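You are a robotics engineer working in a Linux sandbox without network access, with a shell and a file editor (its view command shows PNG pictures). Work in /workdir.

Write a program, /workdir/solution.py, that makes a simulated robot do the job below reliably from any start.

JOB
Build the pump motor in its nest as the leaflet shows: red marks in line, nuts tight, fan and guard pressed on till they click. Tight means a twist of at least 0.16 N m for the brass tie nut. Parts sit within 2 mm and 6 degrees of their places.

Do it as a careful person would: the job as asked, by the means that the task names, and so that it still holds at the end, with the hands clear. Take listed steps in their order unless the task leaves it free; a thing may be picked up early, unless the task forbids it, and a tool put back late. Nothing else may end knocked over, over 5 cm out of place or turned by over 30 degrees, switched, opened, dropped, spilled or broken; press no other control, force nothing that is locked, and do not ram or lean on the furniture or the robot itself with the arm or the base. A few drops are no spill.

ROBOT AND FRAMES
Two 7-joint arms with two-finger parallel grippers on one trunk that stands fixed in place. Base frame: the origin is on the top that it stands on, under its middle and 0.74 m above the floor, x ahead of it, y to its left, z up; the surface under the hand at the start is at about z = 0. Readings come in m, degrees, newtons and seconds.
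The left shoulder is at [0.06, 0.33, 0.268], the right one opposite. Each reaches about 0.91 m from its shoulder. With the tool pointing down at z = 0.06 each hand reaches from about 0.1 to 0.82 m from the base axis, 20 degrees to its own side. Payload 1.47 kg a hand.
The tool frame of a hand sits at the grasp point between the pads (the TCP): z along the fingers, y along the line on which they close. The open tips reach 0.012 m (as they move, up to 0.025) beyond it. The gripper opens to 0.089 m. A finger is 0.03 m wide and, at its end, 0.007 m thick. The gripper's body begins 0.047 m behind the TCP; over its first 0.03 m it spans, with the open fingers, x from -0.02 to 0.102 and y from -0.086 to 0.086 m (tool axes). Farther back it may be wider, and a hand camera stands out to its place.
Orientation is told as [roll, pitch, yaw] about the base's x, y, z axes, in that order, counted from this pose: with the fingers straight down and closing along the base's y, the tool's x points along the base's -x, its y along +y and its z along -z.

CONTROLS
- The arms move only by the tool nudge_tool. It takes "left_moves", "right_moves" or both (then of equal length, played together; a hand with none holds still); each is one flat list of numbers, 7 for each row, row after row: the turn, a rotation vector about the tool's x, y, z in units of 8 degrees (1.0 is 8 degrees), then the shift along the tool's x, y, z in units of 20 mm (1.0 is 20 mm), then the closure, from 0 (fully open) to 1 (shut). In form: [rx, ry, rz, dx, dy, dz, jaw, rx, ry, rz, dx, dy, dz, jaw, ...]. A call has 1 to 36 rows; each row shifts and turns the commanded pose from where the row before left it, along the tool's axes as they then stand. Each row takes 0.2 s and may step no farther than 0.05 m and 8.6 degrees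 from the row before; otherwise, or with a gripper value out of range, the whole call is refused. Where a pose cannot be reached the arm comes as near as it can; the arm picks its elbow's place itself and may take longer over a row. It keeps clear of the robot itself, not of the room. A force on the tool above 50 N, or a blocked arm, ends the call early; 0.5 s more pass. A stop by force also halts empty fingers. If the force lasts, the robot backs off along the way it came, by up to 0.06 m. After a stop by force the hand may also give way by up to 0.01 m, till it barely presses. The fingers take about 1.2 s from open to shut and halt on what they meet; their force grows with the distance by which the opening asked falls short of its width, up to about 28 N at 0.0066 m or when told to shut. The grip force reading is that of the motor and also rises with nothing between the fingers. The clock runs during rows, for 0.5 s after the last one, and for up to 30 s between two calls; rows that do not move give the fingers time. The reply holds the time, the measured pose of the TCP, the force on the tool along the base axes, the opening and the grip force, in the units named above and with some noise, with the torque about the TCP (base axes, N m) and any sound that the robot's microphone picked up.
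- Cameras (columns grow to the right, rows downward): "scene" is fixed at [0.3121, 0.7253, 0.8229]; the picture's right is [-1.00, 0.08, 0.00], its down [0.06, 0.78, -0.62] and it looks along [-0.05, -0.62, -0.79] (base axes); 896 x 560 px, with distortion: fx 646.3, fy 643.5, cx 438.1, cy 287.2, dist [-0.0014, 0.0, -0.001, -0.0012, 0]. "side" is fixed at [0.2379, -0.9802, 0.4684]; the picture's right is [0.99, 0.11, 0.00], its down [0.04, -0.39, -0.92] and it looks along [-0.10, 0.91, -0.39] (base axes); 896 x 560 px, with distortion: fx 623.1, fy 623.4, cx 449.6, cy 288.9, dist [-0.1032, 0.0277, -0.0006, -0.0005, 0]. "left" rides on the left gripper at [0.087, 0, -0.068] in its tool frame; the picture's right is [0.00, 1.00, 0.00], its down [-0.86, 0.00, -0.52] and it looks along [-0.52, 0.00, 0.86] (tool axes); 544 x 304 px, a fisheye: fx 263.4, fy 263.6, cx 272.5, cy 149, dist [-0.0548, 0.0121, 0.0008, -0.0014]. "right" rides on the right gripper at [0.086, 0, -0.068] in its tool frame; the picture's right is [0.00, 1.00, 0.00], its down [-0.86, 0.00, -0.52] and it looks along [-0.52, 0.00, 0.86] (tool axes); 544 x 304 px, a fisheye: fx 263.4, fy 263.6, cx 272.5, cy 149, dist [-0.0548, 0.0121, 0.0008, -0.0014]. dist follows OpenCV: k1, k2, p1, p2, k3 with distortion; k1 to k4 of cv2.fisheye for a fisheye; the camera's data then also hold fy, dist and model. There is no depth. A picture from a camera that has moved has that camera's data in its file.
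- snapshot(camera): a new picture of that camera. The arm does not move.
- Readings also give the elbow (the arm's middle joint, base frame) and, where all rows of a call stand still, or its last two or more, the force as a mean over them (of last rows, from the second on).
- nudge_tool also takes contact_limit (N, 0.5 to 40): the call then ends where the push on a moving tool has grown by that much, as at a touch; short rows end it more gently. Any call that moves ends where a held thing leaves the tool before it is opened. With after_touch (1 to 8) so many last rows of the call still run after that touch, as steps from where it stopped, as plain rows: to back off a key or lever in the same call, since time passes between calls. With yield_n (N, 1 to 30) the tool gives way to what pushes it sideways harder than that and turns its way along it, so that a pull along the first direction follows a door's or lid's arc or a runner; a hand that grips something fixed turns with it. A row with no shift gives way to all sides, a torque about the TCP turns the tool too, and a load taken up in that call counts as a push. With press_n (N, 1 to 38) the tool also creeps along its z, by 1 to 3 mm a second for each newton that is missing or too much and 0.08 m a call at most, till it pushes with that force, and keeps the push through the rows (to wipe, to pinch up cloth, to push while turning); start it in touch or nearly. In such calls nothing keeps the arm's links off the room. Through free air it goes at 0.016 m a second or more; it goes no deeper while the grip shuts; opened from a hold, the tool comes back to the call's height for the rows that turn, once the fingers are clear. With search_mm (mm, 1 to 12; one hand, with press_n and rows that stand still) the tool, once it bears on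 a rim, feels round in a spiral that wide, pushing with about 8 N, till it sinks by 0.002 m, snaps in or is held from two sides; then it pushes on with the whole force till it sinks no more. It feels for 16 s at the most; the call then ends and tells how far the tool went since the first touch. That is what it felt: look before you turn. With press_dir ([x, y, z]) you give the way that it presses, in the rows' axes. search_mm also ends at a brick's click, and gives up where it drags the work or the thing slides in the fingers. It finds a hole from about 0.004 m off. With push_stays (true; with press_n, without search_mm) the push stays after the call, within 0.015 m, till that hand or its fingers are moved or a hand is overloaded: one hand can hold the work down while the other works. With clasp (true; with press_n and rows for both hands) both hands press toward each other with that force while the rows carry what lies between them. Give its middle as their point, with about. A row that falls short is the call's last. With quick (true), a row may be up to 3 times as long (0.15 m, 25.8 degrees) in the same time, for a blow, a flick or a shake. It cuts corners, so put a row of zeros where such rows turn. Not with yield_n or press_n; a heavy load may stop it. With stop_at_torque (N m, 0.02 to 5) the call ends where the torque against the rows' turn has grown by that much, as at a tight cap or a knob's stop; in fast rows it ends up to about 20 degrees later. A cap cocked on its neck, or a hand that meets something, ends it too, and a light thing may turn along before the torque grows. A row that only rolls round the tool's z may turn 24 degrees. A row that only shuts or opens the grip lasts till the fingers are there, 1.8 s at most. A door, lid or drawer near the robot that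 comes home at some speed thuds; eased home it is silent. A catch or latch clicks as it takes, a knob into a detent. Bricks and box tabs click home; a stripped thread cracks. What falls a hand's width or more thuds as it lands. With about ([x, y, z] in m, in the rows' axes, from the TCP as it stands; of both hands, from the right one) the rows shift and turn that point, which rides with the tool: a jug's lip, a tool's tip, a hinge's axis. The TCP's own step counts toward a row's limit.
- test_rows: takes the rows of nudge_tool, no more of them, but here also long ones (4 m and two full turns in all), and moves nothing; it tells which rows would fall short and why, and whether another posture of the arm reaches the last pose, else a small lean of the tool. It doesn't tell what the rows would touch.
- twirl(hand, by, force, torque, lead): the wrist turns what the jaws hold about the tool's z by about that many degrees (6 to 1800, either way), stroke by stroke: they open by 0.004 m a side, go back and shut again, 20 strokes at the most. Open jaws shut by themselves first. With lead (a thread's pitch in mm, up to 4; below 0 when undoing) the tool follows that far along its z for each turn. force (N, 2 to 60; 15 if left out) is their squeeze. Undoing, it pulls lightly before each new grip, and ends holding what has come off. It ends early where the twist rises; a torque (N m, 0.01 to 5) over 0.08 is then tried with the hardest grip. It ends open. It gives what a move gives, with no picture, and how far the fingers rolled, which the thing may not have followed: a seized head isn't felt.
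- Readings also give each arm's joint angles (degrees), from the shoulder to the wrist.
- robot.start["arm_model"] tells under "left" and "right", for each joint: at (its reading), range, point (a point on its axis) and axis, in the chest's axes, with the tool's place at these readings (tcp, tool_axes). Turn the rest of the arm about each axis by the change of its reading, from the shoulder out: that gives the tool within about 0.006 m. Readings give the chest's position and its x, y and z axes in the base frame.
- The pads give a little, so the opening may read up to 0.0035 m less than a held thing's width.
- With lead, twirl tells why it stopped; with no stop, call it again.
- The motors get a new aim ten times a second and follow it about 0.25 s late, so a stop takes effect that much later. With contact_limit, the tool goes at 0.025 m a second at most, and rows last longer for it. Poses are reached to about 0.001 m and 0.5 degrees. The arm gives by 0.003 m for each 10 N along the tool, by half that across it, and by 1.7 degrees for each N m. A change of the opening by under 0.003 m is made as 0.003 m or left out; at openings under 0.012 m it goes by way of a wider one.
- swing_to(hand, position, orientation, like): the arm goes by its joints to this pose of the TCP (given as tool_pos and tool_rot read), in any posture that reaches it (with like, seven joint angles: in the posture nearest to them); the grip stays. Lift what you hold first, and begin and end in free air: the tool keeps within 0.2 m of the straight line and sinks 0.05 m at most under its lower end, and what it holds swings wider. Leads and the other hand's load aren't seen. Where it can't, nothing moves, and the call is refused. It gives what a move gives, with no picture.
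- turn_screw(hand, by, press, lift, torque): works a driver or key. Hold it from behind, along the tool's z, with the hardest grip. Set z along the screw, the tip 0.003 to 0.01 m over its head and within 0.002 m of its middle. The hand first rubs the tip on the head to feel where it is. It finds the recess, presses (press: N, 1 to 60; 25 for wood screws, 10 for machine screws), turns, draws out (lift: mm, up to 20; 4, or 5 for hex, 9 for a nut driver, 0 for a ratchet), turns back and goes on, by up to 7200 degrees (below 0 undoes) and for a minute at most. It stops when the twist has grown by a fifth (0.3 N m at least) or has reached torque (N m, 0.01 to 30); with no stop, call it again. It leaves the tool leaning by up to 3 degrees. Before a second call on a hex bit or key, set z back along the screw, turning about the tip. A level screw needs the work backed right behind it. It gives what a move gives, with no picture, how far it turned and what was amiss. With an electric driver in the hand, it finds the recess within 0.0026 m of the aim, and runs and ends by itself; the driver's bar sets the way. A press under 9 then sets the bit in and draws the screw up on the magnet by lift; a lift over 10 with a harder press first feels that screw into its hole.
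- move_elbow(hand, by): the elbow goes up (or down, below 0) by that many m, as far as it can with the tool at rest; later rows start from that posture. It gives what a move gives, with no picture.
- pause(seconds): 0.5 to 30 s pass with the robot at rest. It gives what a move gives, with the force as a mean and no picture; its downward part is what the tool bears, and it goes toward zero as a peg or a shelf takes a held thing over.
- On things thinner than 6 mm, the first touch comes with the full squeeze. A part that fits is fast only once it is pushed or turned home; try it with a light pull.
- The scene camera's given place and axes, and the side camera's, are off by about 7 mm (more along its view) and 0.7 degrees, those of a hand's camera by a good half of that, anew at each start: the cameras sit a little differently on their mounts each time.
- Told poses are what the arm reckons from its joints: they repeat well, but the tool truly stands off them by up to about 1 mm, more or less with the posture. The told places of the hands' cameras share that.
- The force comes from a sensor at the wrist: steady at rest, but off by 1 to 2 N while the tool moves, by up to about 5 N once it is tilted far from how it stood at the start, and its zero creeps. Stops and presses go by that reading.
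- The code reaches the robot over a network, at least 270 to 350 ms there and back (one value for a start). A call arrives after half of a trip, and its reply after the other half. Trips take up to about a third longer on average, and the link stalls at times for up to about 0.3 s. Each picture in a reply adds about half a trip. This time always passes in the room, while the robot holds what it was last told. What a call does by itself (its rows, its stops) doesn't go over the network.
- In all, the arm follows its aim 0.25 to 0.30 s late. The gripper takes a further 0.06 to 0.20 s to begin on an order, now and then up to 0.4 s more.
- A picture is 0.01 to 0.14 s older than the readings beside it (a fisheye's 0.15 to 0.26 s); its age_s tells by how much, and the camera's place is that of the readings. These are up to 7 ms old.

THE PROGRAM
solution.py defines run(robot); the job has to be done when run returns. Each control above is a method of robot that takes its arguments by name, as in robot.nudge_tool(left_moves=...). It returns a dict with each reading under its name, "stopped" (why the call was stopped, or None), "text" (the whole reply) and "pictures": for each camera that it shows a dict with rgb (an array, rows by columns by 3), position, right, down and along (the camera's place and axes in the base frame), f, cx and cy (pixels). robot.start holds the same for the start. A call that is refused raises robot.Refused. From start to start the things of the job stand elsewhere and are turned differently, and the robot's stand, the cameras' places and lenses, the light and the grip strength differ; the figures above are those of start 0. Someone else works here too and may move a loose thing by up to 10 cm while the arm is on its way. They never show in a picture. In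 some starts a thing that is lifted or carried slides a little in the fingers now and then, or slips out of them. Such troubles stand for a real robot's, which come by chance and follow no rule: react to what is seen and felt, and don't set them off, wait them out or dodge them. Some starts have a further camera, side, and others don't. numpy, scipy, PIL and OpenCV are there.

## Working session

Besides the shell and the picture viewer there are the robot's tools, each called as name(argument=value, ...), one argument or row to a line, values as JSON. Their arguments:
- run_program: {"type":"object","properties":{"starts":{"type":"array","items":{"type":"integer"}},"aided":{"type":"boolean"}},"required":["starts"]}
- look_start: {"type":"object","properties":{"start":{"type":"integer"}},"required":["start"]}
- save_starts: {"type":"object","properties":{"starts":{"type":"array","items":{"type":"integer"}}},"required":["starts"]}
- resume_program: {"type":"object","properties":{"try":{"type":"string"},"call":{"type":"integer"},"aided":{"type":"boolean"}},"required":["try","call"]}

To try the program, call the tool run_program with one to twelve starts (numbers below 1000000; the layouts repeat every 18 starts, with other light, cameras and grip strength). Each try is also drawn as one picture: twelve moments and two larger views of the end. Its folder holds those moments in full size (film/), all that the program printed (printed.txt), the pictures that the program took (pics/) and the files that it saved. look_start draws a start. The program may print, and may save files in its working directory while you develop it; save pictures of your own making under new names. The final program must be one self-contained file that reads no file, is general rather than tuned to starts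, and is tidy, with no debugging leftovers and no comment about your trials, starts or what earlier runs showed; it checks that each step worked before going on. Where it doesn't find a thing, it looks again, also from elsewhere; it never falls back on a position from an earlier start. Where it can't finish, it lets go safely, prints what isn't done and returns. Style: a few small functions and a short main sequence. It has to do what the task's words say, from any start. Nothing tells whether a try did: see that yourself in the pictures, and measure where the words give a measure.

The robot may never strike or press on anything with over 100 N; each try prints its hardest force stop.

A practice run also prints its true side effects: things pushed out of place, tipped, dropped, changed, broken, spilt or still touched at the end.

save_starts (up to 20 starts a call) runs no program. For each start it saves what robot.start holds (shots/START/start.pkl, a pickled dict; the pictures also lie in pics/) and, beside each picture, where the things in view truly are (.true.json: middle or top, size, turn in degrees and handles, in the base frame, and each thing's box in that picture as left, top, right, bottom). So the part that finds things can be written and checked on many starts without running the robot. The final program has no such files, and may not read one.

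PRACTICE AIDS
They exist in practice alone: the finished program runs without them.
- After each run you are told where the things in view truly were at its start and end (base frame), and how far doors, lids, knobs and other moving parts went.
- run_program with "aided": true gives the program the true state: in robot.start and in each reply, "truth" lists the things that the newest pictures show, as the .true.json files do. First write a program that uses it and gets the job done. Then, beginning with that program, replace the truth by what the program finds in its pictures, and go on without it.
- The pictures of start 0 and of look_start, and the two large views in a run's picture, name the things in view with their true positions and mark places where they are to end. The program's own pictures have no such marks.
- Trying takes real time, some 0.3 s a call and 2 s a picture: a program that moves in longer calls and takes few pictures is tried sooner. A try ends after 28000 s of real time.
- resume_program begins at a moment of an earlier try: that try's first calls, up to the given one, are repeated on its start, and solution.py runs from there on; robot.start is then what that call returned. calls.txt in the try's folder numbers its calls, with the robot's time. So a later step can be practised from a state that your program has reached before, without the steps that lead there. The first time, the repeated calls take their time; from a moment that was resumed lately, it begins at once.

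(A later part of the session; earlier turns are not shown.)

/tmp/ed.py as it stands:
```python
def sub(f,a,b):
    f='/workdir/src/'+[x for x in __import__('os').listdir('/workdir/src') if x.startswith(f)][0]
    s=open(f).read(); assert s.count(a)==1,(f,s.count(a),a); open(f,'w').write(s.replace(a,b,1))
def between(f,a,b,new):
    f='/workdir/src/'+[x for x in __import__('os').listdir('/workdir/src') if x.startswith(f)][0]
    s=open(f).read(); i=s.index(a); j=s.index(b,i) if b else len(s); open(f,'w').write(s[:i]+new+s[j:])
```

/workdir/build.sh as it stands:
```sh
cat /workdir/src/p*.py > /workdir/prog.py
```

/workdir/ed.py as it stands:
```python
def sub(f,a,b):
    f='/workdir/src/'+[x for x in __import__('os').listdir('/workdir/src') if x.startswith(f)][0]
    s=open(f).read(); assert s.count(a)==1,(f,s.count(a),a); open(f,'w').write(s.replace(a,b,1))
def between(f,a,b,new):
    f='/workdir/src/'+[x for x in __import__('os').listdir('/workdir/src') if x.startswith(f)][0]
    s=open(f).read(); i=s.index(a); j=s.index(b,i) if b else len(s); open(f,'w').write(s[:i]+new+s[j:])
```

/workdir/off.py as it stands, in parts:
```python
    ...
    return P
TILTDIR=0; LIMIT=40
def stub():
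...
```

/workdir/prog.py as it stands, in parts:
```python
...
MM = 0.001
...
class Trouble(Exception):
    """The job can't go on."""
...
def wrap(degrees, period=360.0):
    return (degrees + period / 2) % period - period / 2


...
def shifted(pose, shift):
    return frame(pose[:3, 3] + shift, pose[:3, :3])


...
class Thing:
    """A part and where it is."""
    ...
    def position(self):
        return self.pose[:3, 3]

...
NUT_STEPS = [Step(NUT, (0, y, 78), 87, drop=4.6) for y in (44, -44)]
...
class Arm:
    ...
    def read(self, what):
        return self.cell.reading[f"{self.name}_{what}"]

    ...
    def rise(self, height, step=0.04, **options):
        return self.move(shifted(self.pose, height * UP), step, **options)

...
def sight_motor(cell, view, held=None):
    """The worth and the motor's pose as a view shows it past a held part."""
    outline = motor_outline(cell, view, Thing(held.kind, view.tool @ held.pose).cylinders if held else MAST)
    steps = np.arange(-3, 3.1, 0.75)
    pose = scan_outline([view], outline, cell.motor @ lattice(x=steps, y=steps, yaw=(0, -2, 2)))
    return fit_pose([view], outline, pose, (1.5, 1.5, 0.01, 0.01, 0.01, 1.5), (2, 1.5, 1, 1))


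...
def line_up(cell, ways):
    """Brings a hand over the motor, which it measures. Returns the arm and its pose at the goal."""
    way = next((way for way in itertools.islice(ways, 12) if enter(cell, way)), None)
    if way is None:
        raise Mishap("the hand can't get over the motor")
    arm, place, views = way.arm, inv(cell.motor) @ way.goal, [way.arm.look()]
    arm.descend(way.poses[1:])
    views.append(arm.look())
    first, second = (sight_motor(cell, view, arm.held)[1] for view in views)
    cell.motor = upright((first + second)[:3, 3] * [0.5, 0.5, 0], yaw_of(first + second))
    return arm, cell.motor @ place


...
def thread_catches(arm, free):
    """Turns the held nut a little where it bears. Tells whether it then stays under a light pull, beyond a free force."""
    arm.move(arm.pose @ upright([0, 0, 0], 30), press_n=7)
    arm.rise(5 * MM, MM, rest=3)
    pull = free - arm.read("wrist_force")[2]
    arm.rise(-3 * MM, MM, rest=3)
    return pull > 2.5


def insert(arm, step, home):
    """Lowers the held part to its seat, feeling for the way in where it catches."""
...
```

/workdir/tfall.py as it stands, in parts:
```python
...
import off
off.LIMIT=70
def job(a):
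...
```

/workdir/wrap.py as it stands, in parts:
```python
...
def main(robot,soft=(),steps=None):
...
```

```bash
cd /workdir; (OMP_NUM_THREADS=1 python off.py 0 1 2 3 4 5 6 7 8 > /tmp/o1.txt 2>&1 &  OMP_NUM_THREADS=1 python off.py 9 10 11 12 13 14 15 16 17 > /tmp/o2.txt 2>&1; wait); cut -c1-260 /tmp/o1.txt /tmp/o2.txt; sed -n '60,100p' off.py
```

```text
0 26s {'swing': 141, 'nudge': 305} || bad14 | shi:l bea:l sta:l rot:l spa:l*1/-20s40 spa:l cra:r nut:l nut:l*1/-25b21s120 nut:l bea:rs40 ecc:r bea:rs40 rod:rs80 col:r fan:r gua:l*1/-10s40 gua:l
1 26s {'swing': 108, 'nudge': 276} |X| bad3 | shi:r bea:r sta:r rot:r*1/-15s40 rot:r spa:rs40 cra:rs40 nut:r nut:r bea:r ecc:r bea:r rod:r col:r fan:l gua:l
2 30s {'swing': 121, 'nudge': 302} || bad8 bea:l*1/-20s40 cra:l | shi:l bea:l sta:l rot:l*1/0 rot:l spa:l cra:l nut:l nut:l bea:l ecc:l bea:l rod:l col:r fan:l gua:l
3 34s {'swing': 131, 'nudge': 318} X|| bad15 | shi:l bea:l sta:l rot:l spa:l cra:r nut:l nut:l*1/-20s40 nut:l bea:l ecc:l*1/-20s40 ecc:l bea:l*1/-10s40 bea:l rod:l*1/10b9s40 rod:r col:l fan:l gua:l
4 31s {'swing': 175, 'nudge': 313} || bad10 ecc:l*1/1 | shi:l bea:l sta:rs40 rot:l spa:l*1/-15s40 spa:l cra:r nut:r nut:r bea:l ecc:l bea:l rod:r col:r*1/-20s40 col:r fan:l gua:l*1/-10 gua:l
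5 42s {'swing': 135, 'nudge': 287} || bad8 bea:l*1/-10 | shi:l bea:l sta:l rot:l spa:l cra:l nut:l nut:ls40 bea:l ecc:ls40 bea:l rod:l col:l fan:l gua:l
6 26s {'swing': 141, 'nudge': 302} || bad3 | shi:r bea:r sta:r rot:r spa:l cra:l*1/-5b4s40 cra:l nut:r nut:r bea:r ecc:r*1/-10s40 ecc:r bea:l*1/20b31s40 bea:l rod:r col:ls40 fan:l gua:l
7 35s {'swing': 149, 'nudge': 299} || bad10 ecc:r*1/-41 | shi:l bea:l sta:l rot:r*1/-5b4 rot:r spa:l cra:r nut:ls40 nut:r bea:r ecc:r bea:r rod:r col:r*1/-20b17s40 col:r fan:l gua:l
8 22s {'swing': 129, 'nudge': 290} || bad5 | shi:r*1/-5s40 shi:r bea:r sta:r rot:l spa:l cra:r nut:r nut:r*1/-15s40 nut:r bea:r ecc:r bea:l rod:r col:rs40 fan:rs40 gua:l
9 27s {'swing': 133, 'nudge': 286} |X| bad0 | shi:r bea:r*1/-20b31s40 bea:r sta:l rot:l spa:l cra:l nut:r nut:r bea:l*1/-10 bea:l ecc:l bea:l rod:r col:r fan:rs40 gua:r
10 40s {'swing': 138, 'nudge': 299} || bad5 | shi:r bea:r sta:l rot:l spa:r*1/-15 spa:r cra:r nut:r nut:r bea:l*1/20b31s40 bea:l ecc:r bea:rs80 rod:r col:r fan:r*1/-20b17s40 fan:r gua:r
11 31s {'swing': 150, 'nudge': 356} X|XX| bad32 | shi:l*1/-5 shi:l bea:r sta:l rot:l spa:l*1/-20 spa:l cra:l nut:l nut:l*1/-20s40 nut:l bea:l ecc:l*1/-10 ecc:l bea:l rod:l col:l fan:l gua:l*1/-10 gua:l
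12 22s {'swing': 122, 'nudge': 287} |X| bad11 | shi:l bea:l sta:l*1/-15s40 sta:l rot:l spa:l cra:r*1/-5s40 cra:r nut:rs80 nut:r bea:r ecc:r bea:r rod:r col:r fan:r gua:r
13 44s {'swing': 127, 'nudge': 212} || bad7 nut:r*1/-20b17s40 | shi:l bea:l sta:l rot:l spa:l*1/-20s40 spa:l cra:l nut:l nut:l bea:l ecc:l TROUBLE TIMEOUT in assemble>persist>fit>whereabouts>look_at>travel>route><genexpr>>free>room>distance_to
14 43s {'swing': 93, 'nudge': 45} X|X| bad8 | shi:l*1/-10s40 shi:l TROUBLE TIMEOUT in assemble>persist>fit>take>reach_over>only_by_corners><genexpr>>takings>grasps>grasp_of
15 42s {'swing': 142, 'nudge': 361} XX|X| bad56 ecc:r*1/-20s40 | shi:r bea:r sta:r rot:r spa:r cra:r nut:r nut:r*1/-15s40 nut:r bea:r*1/-10s40 bea:r ecc:r bea:r rod:rs40 col:r*1/-10s40 col:r fan:rs120 gua:l*1/-15b13s40 gua:l
16 44s {'swing': 159, 'nudge': 309} || bad10 ecc:l*1/0 | shi:r bea:r sta:r*1/10b24s40 sta:r rot:r*1/10 rot:r spa:l*1/20b48s120 spa:l cra:r nut:r nut:r bea:r ecc:r bea:r rod:r col:r fan:r*1/-10s40 fan:r TROUBLE TIMEOUT in assemble>persist>fit>take>reach_over>ta
Trying again: the black-sealed bearing had to be pushed into the open.
Trying again: the black-sealed bearing had to be pushed into the open.
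Trying again: the red-sealed bearing had to be pushed into the open.
17 11s {'swing': 141, 'nudge': 311} || bad0 | shi:r*1/-10b24 shi:r bea:r sta:r rot:r spa:r cra:l*1/-5s40 cra:l nut:l*1/-10b9s40 nut:l nut:l bea:r*1/20b31s40 bea:r ecc:r bea:r rod:r col:r fan:l gua:l
    def look_at(s,target,*a,**kw):
        v=look(s,target,*a,**kw)
        if v is None: miss.append('X')
        return v
    def locate(cell,kind,survey=()):
        src=cell.lost if any(t.kind is kind for t in cell.lost) else T
        t=next(t for t in src if t.kind is kind); src.remove(t)
        if src is cell.lost: t=settle(t)
        look_at(cell,t.centre*[1,1,0]); cell.things.append(t); return t
    prog.locate=locate
    ro=prog.reach_over
    def reach_over(cell,thing):
        thing,tk=ro(cell,thing); f.width=thing.kind.width*MM; P=tk.thing.pose@tk.grasp
        back=apart(tk.way.poses[1][:3,3],P[:3,3]); side=apart(tk.way.gate[:3,3],tk.way.poses[0][:3,3])
        out.append(f"{thing.kind.name.split()[-1][:3]}:{tk.way.arm.name[0]}"+(f'*{tk.rank}/{lean_of(P[2,:3]):.0f}' if tk.rank else '')+(f'b{back*1e3:.0f}' if back>0.002 else '')+(f's{side*1e3:.0f}' if side>0.002 else '')); return thing,tk
    prog.reach_over=reach_over
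    cell.look_at=lambda *a,**kw:look_at(cell,*a,**kw)
    import signal,traceback
    def alarm(*a): raise Trouble('TIMEOUT in '+'>'.join(x.name for x in traceback.extract_stack() if 'prog' in x.filename))
    signal.signal(signal.SIGALRM,alarm); signal.alarm(LIMIT)
    try:
        calibrate_cameras(cell); miss.append('|')
        for spot in carry(cell.nest,SURVEY): cell.look_at(spot,0.145)
        miss.append('|')
        if fall:
            dice=np.random.default_rng(k)
            for i,t in enumerate(T):
                if t.kind in fall[0]: T[i]=Thing(t.kind,upright(t.position*[1,1,0],dice.uniform(0,360))@t.kind.any_way[1:][fall[1]])
        for step in sorted(STEPS,key=lambda s:-s.kind.height): locate(cell,step.kind)
        if not fall: persist(cell,lay_flat,STEPS[9])
        for step in STEPS[1:]: persist(cell,clear_nest,step)
        out.append('|')
        for step in STEPS: assemble(cell,step)
        clear_hands(cell)
    except Trouble as e: out.append('TROUBLE '+str(e))
    prog.reach_over=ro; signal.alarm(0)
    return f'{k} {time.time()-t0:.0f}s {dict(f.n)} {"".join(miss)} bad{len(f.bad)} '+' '.join(out)
if __name__=='__main__':
    from multiprocessing import Pool
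    for r in Pool(2).imap(one,[int(a) for a in sys.argv[1:]] or range(18)): print(r,flush=True)
```

```bash
cd /workdir; python - <<'E'
s=open('off.py').read()
s=s.replace("    ro=prog.reach_over\n","""    ro=prog.reach_over; po=prog.push_out; en=prog.enter; W=[]
    prog.enter=lambda c,w:(W.append(w),en(c,w))[1]
    def push_out(c,t):
        r=po(c,t)
        if r:
            d=W[-1].goal[:3,3]-W[-1].poses[-1][:3,3]; c.lost[-1]=Thing(t.kind,shifted(t.pose,d*55/75)); out.append('PUSH%s>%s'%(W[-1].arm.name[0],(c.lost[-1].position[:2]*1e3).round()))
        return r
    prog.push_out=push_out
""").replace("prog.reach_over=ro;","prog.reach_over=ro; prog.push_out=po; prog.enter=en;").replace("LIMIT=40","LIMIT=70")
open('off.py','w').write(s)
E
OMP_NUM_THREADS=1 python off.py 13 14 16 | cut -c1-300
```

```text
13 28s {'swing': 165, 'nudge': 305} || bad7 nut:r*1/-20b17s40 | shi:l bea:l sta:l rot:l spa:l*1/-20s40 spa:l cra:l nut:l nut:l bea:l ecc:l PUSHr>[-143.    5.] PUSHl>[-194.  -13.] bea:l rod:r col:l fan:l gua:l
14 20s {'swing': 152, 'nudge': 321} X|X| bad16 | shi:l*1/-10s40 shi:l PUSHl>[ -1. 251.] bea:l*1/-25s40 bea:l sta:l*1/-10 sta:l rot:l spa:l cra:l nut:rs40 nut:r bea:l ecc:l bea:l rod:rs40 col:r fan:rs40 gua:l
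Trying again: the red-sealed bearing had to be pushed into the open.
Trying again: the red-sealed bearing had to be pushed into the open.
Trying again: the black-sealed bearing had to be pushed into the open.
16 29s {'swing': 168, 'nudge': 337} || bad10 ecc:l*1/0 | shi:r bea:r sta:r*1/10b24s40 sta:r rot:r*1/10 rot:r spa:l*1/20b48s120 spa:l cra:r nut:r nut:r bea:r ecc:r bea:r rod:r col:r fan:r*1/-10s40 fan:r gua:r*1/-15 gua:r
```

```bash
cd /workdir; grep -h 'SEATED .* False' runs/027_*/log.txt | cut -c1-100 | head; cat solution.py; python smoke.py 4 1000 stub 2>&1 | tail -3 | cut -c1-200
```

```text
import sys; sys.path.insert(0,'/workdir')
import wrap
def run(robot): wrap.main(robot,soft=('seated',))
built
```

```bash
cd /workdir; grep '^== s6' runs/027_start153/log.txt; echo '{"153":"/workdir/runs/027_start153/my/ck_s6.pkl"}' > resume.json; cat > solution.py <<'E'
import sys; sys.path.insert(0,'/workdir')
import wrap
def run(robot): wrap.main(robot,soft=('seated',),steps=8)
E
```

```text
== s6 at call 402 cpu 73
```

resume_program(
  try="027_start153",
  call=402,
  aided=true,
)

```text
start 153: the program ran to its end; ended at 1247 s after 106 calls; force stops 0; side effects: none; picture: runs/028_start153/film.png
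truly, at the start (base frame, m): end shield middle [0.125, 0.118, 0.039], turned -14.0 degrees; black-sealed bearing middle [0.223, 0.411, 0.004], turned -39.0 degrees; black-sealed bearing middle [0.138, 0.244, 0.004], turned -28.0 degrees; small stator middle [0.37, 0.494, 0.023], turned 75.0 degrees; small rotor middle [0.431, 0.294, 0.053], turned -74.0 degrees; brass spacer middle [0.316, 0.259, 0.008], turned 50.0 degrees; flanged crankcase middle [0.14, -0.036, 0.023], turned -80.0 degrees; weighted eccentric middle [0.243, -0.206, 0.008], turned -29.0 degrees; red-sealed bearing middle [0.367, 0.058, 0.004], turned -167.0 degrees; piston rod middle [0.019, -0.153, 0.01], turned 131.0 degrees; blue collar middle [0.389, -0.426, 0.005], turned -120.0 degrees; brass tie nut middle [0.396, -0.077, 0.007], turned 75.0 degrees; brass tie nut middle [0.345, -0.187, 0.007], turned -44.0 degrees; white fan middle [0.223, 0.259, 0.007], turned 101.0 degrees; four-legged guard middle [0.251, 0.158, 0.033], turned -129.0 degrees; pump motor leaflet middle [0.594, 0.028, 0.133], turned -87.0 degrees
truly, at the end (base frame, m): end shield middle [0.255, 0.04, 0.049], turned -92.0 degrees; black-sealed bearing middle [0.255, 0.04, 0.025], turned -71.0 degrees; black-sealed bearing middle [0.138, 0.244, 0.004], turned -28.0 degrees; small stator middle [0.256, 0.04, 0.041], turned 45.0 degrees; small rotor middle [0.256, 0.04, 0.07], turned -132.0 degrees; brass spacer middle [0.256, 0.04, 0.064], turned 7.0 degrees; flanged crankcase middle [0.256, 0.049, 0.073], turned -93.0 degrees; weighted eccentric middle [0.243, -0.206, 0.008], turned -29.0 degrees; red-sealed bearing middle [0.367, 0.058, 0.004], turned -167.0 degrees; piston rod middle [0.019, -0.153, 0.01],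 turned 131.0 degrees; blue collar middle [0.389, -0.426, 0.005], turned -120.0 degrees; brass tie nut middle [0.299, 0.038, 0.085], turned 15.0 degrees; brass tie nut middle [0.211, 0.042, 0.085], turned -44.0 degrees; white fan middle [0.223, 0.259, 0.007], turned 101.0 degrees; four-legged guard middle [0.251, 0.158, 0.033], turned -129.0 degrees; electric cross screwdriver middle [0.261, -1.06, 0.159], turned -90.0 degrees
built
```

```bash
cd /workdir; grep -v -E 'swing|test|snap' runs/028_start153/log.txt | grep -A12 '^HOME' | cut -c1-140; grep -E 'PRINT|TIGHT' runs/028_start153/log.txt
```

```text
HOME [298.4  42.  107.5]
428 795.2 nudge r contact=4 p[299.0 42.1 123.1] r[-0.1 -0.3 -117.7] F[-0.74 -0.08 -0.74] g20.3  
429 796.9 nudge r contact=4 p[297.9 42.4 120.5] r[-0.1 -0.3 -117.2] F[-0.71 -0.05 -0.62] g20.3  
430 798.8 nudge r contact=4 p[298.3 42.3 117.9] r[-0.1 -0.4 -117.2] F[-0.5 -0.8 -0.3] g20.3  stopped in row 5 (right hand): the force on the
431 816.2 nudge r press_n=8 search_=3 p[300.2 37.9 114.5] r[-0.3 0.5 -117.0] F[-0.68 -0.54 7.14] g20.3  the right tool went since the first 
432 880.6 twirl r by=1800 force=15 lead=1.0 p[299.6 38.0 112.0] r[0.0 -0.2 82.8] F[-0.73 0.25 -0.89] g31.5 q[41 4 16 133 -2 43 155] fingers 
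433 939.3 twirl r by=740.0 force=15 lead=1.0 p[299.4 37.9 109.7] r[0.5 -0.2 -117.7] F[-0.73 0.34 -0.11] g31.5 q[30 5 28 133 -4 43 -2] finger
434 940.3 nudge r  p[299.4 37.9 109.7] r[0.5 -0.2 -117.7] F[-0.72 0.29 -0.21] g31.5 q[30 5 28 133 -4 43 -2] 
435 942.2 nudge r  p[300.9 37.7 173.7] r[0.5 -0.1 -117.7] F[-0.2 0.0 -0.4] g31.5 q[29 -2 28 128 1 54 -6] 
436 943.3 nudge r  p[298.7 40.0 172.5] r[0.5 -0.2 -117.7] F[-0.7 0.3 -0.3] g31.5 q[29 -2 28 128 0 53 -5] 
437 944.7 nudge r  p[278.0 1.3 173.9] r[0.5 -0.1 -117.7] F[-0.8 0.4 0.0] g31.5 q[30 -11 26 137 6 53 -10] 
438 945.8 nudge r  p[278.0 1.5 173.8] r[0.5 -0.2 -117.7] F[-0.62 0.34 -0.2] g31.5 q[30 -11 26 137 6 53 -10] 
MOTOR 0.51 [ 1.5 -0.5] -3.7
--
HOME [211.9  40.5 106.9]
462 979.7 nudge r contact=4 p[212.0 40.2 122.1] r[0.0 -0.2 -120.5] F[-0.56 0.23 -0.64] g20.3  
463 981.4 nudge r contact=4 p[211.7 40.0 119.6] r[0.4 0.1 -120.0] F[-0.68 0.27 -0.84] g20.3  
464 983.9 nudge r contact=4 p[211.6 40.9 112.9] r[-0.1 -0.1 -120.5] F[-0.6 0.1 -0.3] g20.3  stopped in row 9 (right hand): the force on the 
465 1045.6 twirl r by=1800 force=15 lead=1.0 p[211.1 41.1 110.1] r[-0.8 -0.6 99.2] F[-0.93 0.21 -0.64] g31.5 q[36 -3 32 142 2 40 147] finger
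466 1104.2 twirl r by=760.0 force=15 lead=1.0 p[211.0 40.9 108.2] r[-0.3 1.0 -120.9] F[-0.63 0.1 -0.68] g31.5 q[36 -3 32 142 3 40 6] fingers
467 1105.3 nudge r  p[211.0 40.9 108.2] r[-0.3 1.0 -120.9] F[-0.72 0.16 -0.71] g31.5 q[36 -3 32 142 3 40 6] 
468 1107.2 nudge r  p[211.7 41.1 174.1] r[-0.3 1.1 -120.9] F[-0.7 0.6 -1.1] g31.5 q[37 -12 30 137 8 52 3] 
469 1108.3 nudge r  p[210.5 36.8 173.4] r[-0.3 1.0 -120.9] F[-0.6 0.1 -0.6] g31.5 q[37 -12 30 138 8 52 2] 
470 1109.8 nudge r  p[189.8 -2.4 172.9] r[-0.3 1.1 -120.9] F[-1.1 0.1 -0.6] g31.5 q[39 -22 28 146 13 53 -1] 
471 1110.8 nudge r  p[189.9 -2.1 172.9] r[-0.3 1.0 -120.9] F[-0.91 0.12 -0.75] g31.5 q[39 -22 28 146 13 53 -1] 
MOTOR 0.52 [-0.8 -0.2] -1.1
SEATED nut True TRUE shiel 0.6,-1.1 z10 y-2 t0; black 0.6,-1.1 z21 y20 t0; stato 0.6,-1.1 z18 y136 t0; rotor 0.6,-1.1 z17 y-41 t0; space 0.6
TIGHT True
TIGHT True
PRINT built
```

```bash
cd /workdir; cat > solution.py <<'E'
import sys; sys.path.insert(0,'/workdir')
import wrap,prog
def run(robot):
    prog.NUT_STEPS[0].drop=2.5
    prog.NUT_RUN=300
    prog.clear_hands=lambda c:None
    wrap.main(robot,soft=('seated',),steps=7)
E
```

```text
(no output)
```

resume_program(
  try="027_start153",
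  call=402,
  aided=true,
)

```text
start 153: the program ran to its end; ended at 2755 s after 1060 calls; force stops 0; side effects: none; picture: runs/029_start153/film.png
truly, at the start (base frame, m): end shield middle [0.125, 0.118, 0.039], turned -14.0 degrees; black-sealed bearing middle [0.223, 0.411, 0.004], turned -39.0 degrees; black-sealed bearing middle [0.138, 0.244, 0.004], turned -28.0 degrees; small stator middle [0.37, 0.494, 0.023], turned 75.0 degrees; small rotor middle [0.431, 0.294, 0.053], turned -74.0 degrees; brass spacer middle [0.316, 0.259, 0.008], turned 50.0 degrees; flanged crankcase middle [0.14, -0.036, 0.023], turned -80.0 degrees; weighted eccentric middle [0.243, -0.206, 0.008], turned -29.0 degrees; red-sealed bearing middle [0.367, 0.058, 0.004], turned -167.0 degrees; piston rod middle [0.019, -0.153, 0.01], turned 131.0 degrees; blue collar middle [0.389, -0.426, 0.005], turned -120.0 degrees; brass tie nut middle [0.396, -0.077, 0.007], turned 75.0 degrees; brass tie nut middle [0.345, -0.187, 0.007], turned -44.0 degrees; white fan middle [0.223, 0.259, 0.007], turned 101.0 degrees; four-legged guard middle [0.251, 0.158, 0.033], turned -129.0 degrees; pump motor leaflet middle [0.594, 0.028, 0.133], turned -87.0 degrees
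truly, at the end (base frame, m): end shield middle [0.415, -0.081, 0.042], turned -23.0 degrees; black-sealed bearing middle [0.138, 0.244, 0.004], turned -28.0 degrees; small stator middle [0.417, -0.087, 0.039], turned 58.0 degrees; small rotor middle [0.409, -0.061, 0.048], turned -127.0 degrees; brass spacer middle [0.41, -0.066, 0.047], turned 26.0 degrees; flanged crankcase middle [0.403, -0.056, 0.044], turned -25.0 degrees; weighted eccentric middle [0.243, -0.206, 0.008], turned -29.0 degrees; red-sealed bearing middle [0.367, 0.058, 0.004], turned -167.0 degrees; piston rod middle [0.019, -0.153, 0.01], turned 131.0 degrees; blue collar middle [0.389, -0.426, 0.005], turned -120.0 degrees; brass tie nut middle [0.44, -0.025, 0.042], turned 154.0 degrees; brass tie nut middle [0.264, 0.046, 0.021], turned 86.0 degrees; white fan middle [0.223, 0.259, 0.007], turned 101.0 degrees; four-legged guard middle [0.251, 0.158, 0.033], turned -129.0 degrees; pump motor leaflet middle [0.595, 0.028, 0.133], turned -87.0 degrees; electric cross screwdriver middle [0.261, -1.06, 0.159], turned -90.0 degrees
Trying again: the brass tie nut stuck short of its seat.
Trying again: the brass tie nut slipped out of the fingers.
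Trying again: the nut is not on its stud.
Trying again: the brass tie nut is not where it was.
Trying again: the brass tie nut is not where it was.
Trying again: the brass tie nut is not where it was.
Trying again: the brass tie nut lies otherwise than it seemed.
Trying again: the brass tie nut is not where it was.
Trying again: the brass tie nut lies otherwise than it seemed.
Trying again: the brass tie nut is not where it was.
Trying again: the brass tie nut is not where it was.
Trying again: the brass tie nut lies otherwise than it seemed.
Trying again: the brass tie nut is not where it was.
Trying again: the brass tie nut lies otherwise than it seemed.
STOPPED the brass tie nut can't be handled 6
```

```bash
cd /workdir; grep -v -E 'swing|test|snap' runs/029_start153/log.txt | grep -B2 -A12 '^HOME' | cut -c1-140; grep -E 'PRINT|TIGHT' runs/029_start153/log.txt; grep -B2 '^HOME' runs/028_start153/log.txt
```

```text
MOTOR 0.58 [-0.9  1.3] 0.5
MOTOR 0.57 [-0.4  1. ] 0.6
HOME [298.6  42.5 107.9]
428 795.3 nudge r contact=4 p[298.9 42.2 122.3] r[-0.4 0.0 -117.5] F[-0.76 -0.08 -0.75] g20.3  
429 796.7 nudge r contact=4 p[297.6 42.4 121.2] r[-0.2 -0.5 -117.0] F[-0.78 -0.17 -0.76] g20.3  
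430 799.7 nudge r contact=4 p[299.1 42.4 113.9] r[-0.3 -0.5 -117.0] F[-0.7 -0.7 -0.1] g20.3  stopped in row 11 (right hand): the force on th
431 816.6 nudge r press_n=8 search_=3 p[297.9 40.9 113.2] r[0.3 0.7 -117.5] F[0.75 -1.8 7.19] g20.3  the right tool went since the first tou
432 818.4 nudge r press_n=7 p[298.4 41.3 113.0] r[0.1 0.8 -147.5] F[0.1 -3.2 5.5] g20.3  
433 821.0 nudge r  p[298.1 41.1 113.1] r[0.1 0.9 -147.5] F[2.39 0.08 -1.93] g20.3  
434 823.3 nudge r  p[298.3 41.1 113.0] r[0.1 0.8 -147.4] F[-0.37 -1.33 2.25] g20.3  
PRINT Trying again: the brass tie nut stuck short of its seat.
435 825.2 nudge r  p[297.3 40.3 172.4] r[0.1 0.8 -147.4] F[-1.0 0.2 -9.1] g20.3  
436 826.3 nudge r  p[299.5 40.8 173.7] r[0.1 0.8 -147.4] F[-0.8 -0.1 -8.9] g20.3  
437 828.0 nudge r  p[278.5 0.8 174.0] r[0.1 0.8 -147.4] F[-0.9 0.0 -9.1] g20.3  
443 834.6 nudge r  p[379.2 -89.1 124.7] r[-0.1 -0.3 -53.4] F[-1.54 0.36 -6.56] g20.7  
--
MOTOR 0.09 [2.2 2.4] 0.1
MOTOR 0.09 [ 3.1 -1.6] -2.0
HOME [300.9  41.5 106.9]
563 979.6 nudge r contact=4 p[300.9 41.1 122.3] r[0.2 -0.1 -118.1] F[-0.76 0.23 -0.68] g20.7  
564 981.3 nudge r contact=4 p[301.7 41.5 120.1] r[-0.2 -0.3 -118.1] F[-0.66 0.12 -0.89] g20.7  
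565 984.7 nudge r contact=4 p[300.9 42.3 110.2] r[0.2 -0.1 -118.1] F[-0.71 0.14 -0.87] g20.7  
566 987.0 nudge r contact=4 p[300.8 41.3 105.1] r[-0.2 -0.3 -118.1] F[-0.78 0.27 -0.86] g20.7  
567 1007.4 twirl r by=300 force=15 lead=1.0 p[300.3 41.3 101.3] r[-0.1 0.2 -98.4] F[-0.69 0.04 -0.77] g0.0  fingers rolled: 160.0 | strokes:
568 1009.3 nudge r  p[300.3 41.4 101.2] r[-0.1 0.2 -98.4] F[-0.67 0.03 -0.74] g30.8  
PRINT Trying again: the nut is not on its stud.
569 1011.2 nudge r  p[300.6 41.4 174.3] r[-0.1 0.2 -98.4] F[-0.9 0.0 -0.9] g30.8  
570 1012.2 nudge r  p[298.6 41.8 172.1] r[-0.1 0.1 -98.4] F[-0.6 0.0 -0.2] g30.8  
571 1013.9 nudge r  p[278.0 1.6 172.5] r[-0.1 0.2 -98.4] F[-0.5 0.1 -0.5] g30.8  
573 1016.4 nudge r  p[361.3 -26.6 129.7] r[0.0 6.3 -119.7] F[-0.71 0.0 -0.63] g30.8  
INSPECT nut [0.301 0.041] 0.00 
PRINT Trying again: the brass tie nut stuck short of its seat.
PRINT Trying again: the brass tie nut slipped out of the fingers.
PRINT Trying again: the nut is not on its stud.
PRINT Trying again: the brass tie nut is not where it was.
PRINT Trying again: the brass tie nut is not where it was.
PRINT Trying again: the brass tie nut is not where it was.
PRINT Trying again: the brass tie nut lies otherwise than it seemed.
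PRINT Trying again: the brass tie nut is not where it was.
PRINT Trying again: the brass tie nut lies otherwise than it seemed.
PRINT Trying again: the brass tie nut is not where it was.
PRINT Trying again: the brass tie nut is not where it was.
PRINT Trying again: the brass tie nut lies otherwise than it seemed.
PRINT Trying again: the brass tie nut is not where it was.
PRINT Trying again: the brass tie nut lies otherwise than it seemed.
PRINT STOPPED the brass tie nut can't be handled 6
MOTOR 0.56 [-0.8  1.4] 0.6
MOTOR 0.57 [-0.3  0.8] 0.8
HOME [298.4  42.  107.5]
--
MOTOR 0.40 [1.4 0.8] -2.3
MOTOR 0.44 [2.3 0.7] -3.7
HOME [211.9  40.5 106.9]
```

```bash
cd /workdir; cat > e.py <<'E'
from ed import *
sub('p8_','''    arm.rise(5 * MM, MM, rest=3)
    pull = free - arm.read("wrist_force")[2]
    arm.rise(-3 * MM, MM, rest=3)
''','''    arm.rise(9 * MM, MM, rest=3)
    pull = free - arm.read("wrist_force")[2]
    arm.rise(-5 * MM, MM, rest=3)
''')
E
python e.py; sh build.sh; python - <<'E'
import re,glob,numpy as np
W=[]
for f in sorted(glob.glob('/workdir/runs/02[47]*/log.txt')):
    L=[l for l in open(f)]
    for i,l in enumerate(L):
        if l.startswith('HOME'):
            w=[float(x.split()[1]) for x in L[i-2:i] if x.startswith('MOTOR')]
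            step=[x for x in L[:i] if x.startswith('== s')][-1].split()[1]
            W.append((max(w),f.split('/')[-2],step))
print(sorted(W)[:14],len(W))
E
grep -h 'built\|STOPPED' runs/027*/printed.txt | head -3; for r in runs/027_*; do tail -1 $r/calls.txt; done | cut -c1-20 | tr '\n' ';'; sed -i 's/^CAP=.*/CAP=2700/' dev.py; cat > solution.py <<'E'
import sys; sys.path.insert(0,'/workdir')
import wrap,prog,dev
def run(robot):
    prog.NUT_STEPS[0].drop=2.5
    dev.CAP=850
    wrap.main(robot,soft=('seated',),steps=7)
E
```

```text
[(0.38, '024_start138', 's11'), (0.39, '027_start144', 's11'), (0.39, '027_start152', 's14'), (0.4, '024_start137', 's12'), (0.4, '027_start146', 's12'), (0.41, '024_start137', 's11'), (0.41, '027_start144', 's12'), (0.42, '024_start128', 's12'), (0.42, '024_start136', 's11'), (0.42, '027_start152', 's10'), (0.42, '027_start158', 's12'), (0.43, '024_start132', 's5'), (0.43, '024_start136', 's13'), (0.43, '024_start136', 's3')] 282
built
built
built
957 1775.5 s swing_t;745 1573.5 s swing_t;805 1647.3 s swing_t;1084 2900.5 s nudge_;1340 2765.6 s swing_;844 1745.9 s swing_t;1080 2900.1 s swing_;774 1609.4 s swing_t;1111 2180.4 s swing_;1253 2748.7 s swing_;854 1804.3 s swing_t;917 1826.9 s swing_t;
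```

resume_program(
  try="027_start153",
  call=402,
  aided=true,
)

```text
start 153: the program ran to its end; ended at 884 s after 33 calls; force stops 0; side effects: none; picture: runs/030_start153/film.png
truly, at the start (base frame, m): end shield middle [0.125, 0.118, 0.039], turned -14.0 degrees; black-sealed bearing middle [0.223, 0.411, 0.004], turned -39.0 degrees; black-sealed bearing middle [0.138, 0.244, 0.004], turned -28.0 degrees; small stator middle [0.37, 0.494, 0.023], turned 75.0 degrees; small rotor middle [0.431, 0.294, 0.053], turned -74.0 degrees; brass spacer middle [0.316, 0.259, 0.008], turned 50.0 degrees; flanged crankcase middle [0.14, -0.036, 0.023], turned -80.0 degrees; weighted eccentric middle [0.243, -0.206, 0.008], turned -29.0 degrees; red-sealed bearing middle [0.367, 0.058, 0.004], turned -167.0 degrees; piston rod middle [0.019, -0.153, 0.01], turned 131.0 degrees; blue collar middle [0.389, -0.426, 0.005], turned -120.0 degrees; brass tie nut middle [0.396, -0.077, 0.007], turned 75.0 degrees; brass tie nut middle [0.345, -0.187, 0.007], turned -44.0 degrees; white fan middle [0.223, 0.259, 0.007], turned 101.0 degrees; four-legged guard middle [0.251, 0.158, 0.033], turned -129.0 degrees; pump motor leaflet middle [0.594, 0.028, 0.133], turned -87.0 degrees
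truly, at the end (base frame, m): end shield middle [0.255, 0.04, 0.049], turned -88.0 degrees; black-sealed bearing middle [0.138, 0.244, 0.004], turned -28.0 degrees; small stator middle [0.255, 0.04, 0.041], turned 48.0 degrees; small rotor middle [0.255, 0.04, 0.07], turned -131.0 degrees; brass spacer middle [0.255, 0.039, 0.064], turned 9.0 degrees; flanged crankcase middle [0.254, 0.049, 0.074], turned -88.0 degrees; weighted eccentric middle [0.243, -0.206, 0.008], turned -29.0 degrees; red-sealed bearing middle [0.367, 0.058, 0.004], turned -167.0 degrees; piston rod middle [0.019, -0.153, 0.01], turned 131.0 degrees; blue collar middle [0.389, -0.426, 0.005], turned -120.0 degrees; brass tie nut middle [0.299, 0.042, 0.088], turned 127.0 degrees; brass tie nut middle [0.345, -0.187, 0.007], turned -44.0 degrees; white fan middle [0.223, 0.259, 0.007], turned 101.0 degrees; four-legged guard middle [0.251, 0.158, 0.033], turned -129.0 degrees; pump motor leaflet middle [0.594, 0.028, 0.133], turned -87.0 degrees
```

```bash
cd /workdir; grep -v -E 'swing|test|snap' runs/030_start153/log.txt | grep -A12 '^HOME' | cut -c1-140; grep -E 'PRINT|TIGHT' runs/030_start153/log.txt
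```

```text
HOME [298.4  41.7 107.9]
428 797.3 nudge r contact=4 p[298.4 41.5 122.3] r[-0.2 0.1 -117.9] F[-0.36 -0.07 -0.55] g20.3  
429 798.8 nudge r contact=4 p[297.4 42.3 120.8] r[0.5 -0.1 -117.4] F[-0.53 -0.23 -0.61] g20.3  
430 802.0 nudge r contact=4 p[298.9 41.5 113.6] r[-0.2 0.1 -117.8] F[-0.7 -0.5 0.0] g20.3  stopped in row 12 (right hand): the force on the 
431 813.1 nudge r press_n=8 search_=3 p[300.4 41.9 113.1] r[-0.7 -0.5 -117.8] F[-0.48 -1.91 7.36] g20.3  the right tool went since the first
432 814.9 nudge r press_n=7 p[300.7 42.2 113.0] r[-0.5 -0.7 -147.7] F[-3.4 -3.8 6.4] g20.3  
433 818.2 nudge r  p[299.5 41.0 114.5] r[-0.4 -1.0 -147.7] F[-3.57 -0.26 -9.46] g20.3  
434 820.9 nudge r  p[300.5 41.5 112.9] r[-0.5 -1.1 -147.7] F[-4.12 -2.14 -3.27] g20.3  
CAPPED
```

```bash
cd /workdir; cat > e.py <<'E'
from ed import *
sub('p8_','arm.rise(-5 * MM, MM, rest=3)','arm.rise(-6 * MM, MM, rest=3)')
sub('p8_','''    first, second = (sight_motor(cell, view, arm.held)[1] for view in views)
''','''    worths, (first, second) = zip(*(sight_motor(cell, view, arm.held) for view in views))
    if max(worths) < 0.18:
        raise Trouble("the motor doesn't show in its nest")
''')
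E
python e.py; sh build.sh; cp /tmp/sol_wrap.py solution.py; cat solution.py; grep '^CAP' dev.py; python smoke.py 4 1000 stub 2>&1 | tail -3 | cut -c1-200
```

```text
import sys; sys.path.insert(0,'/workdir')
import wrap
def run(robot): wrap.main(robot,soft=('seated',))
CAP=2700
built
```

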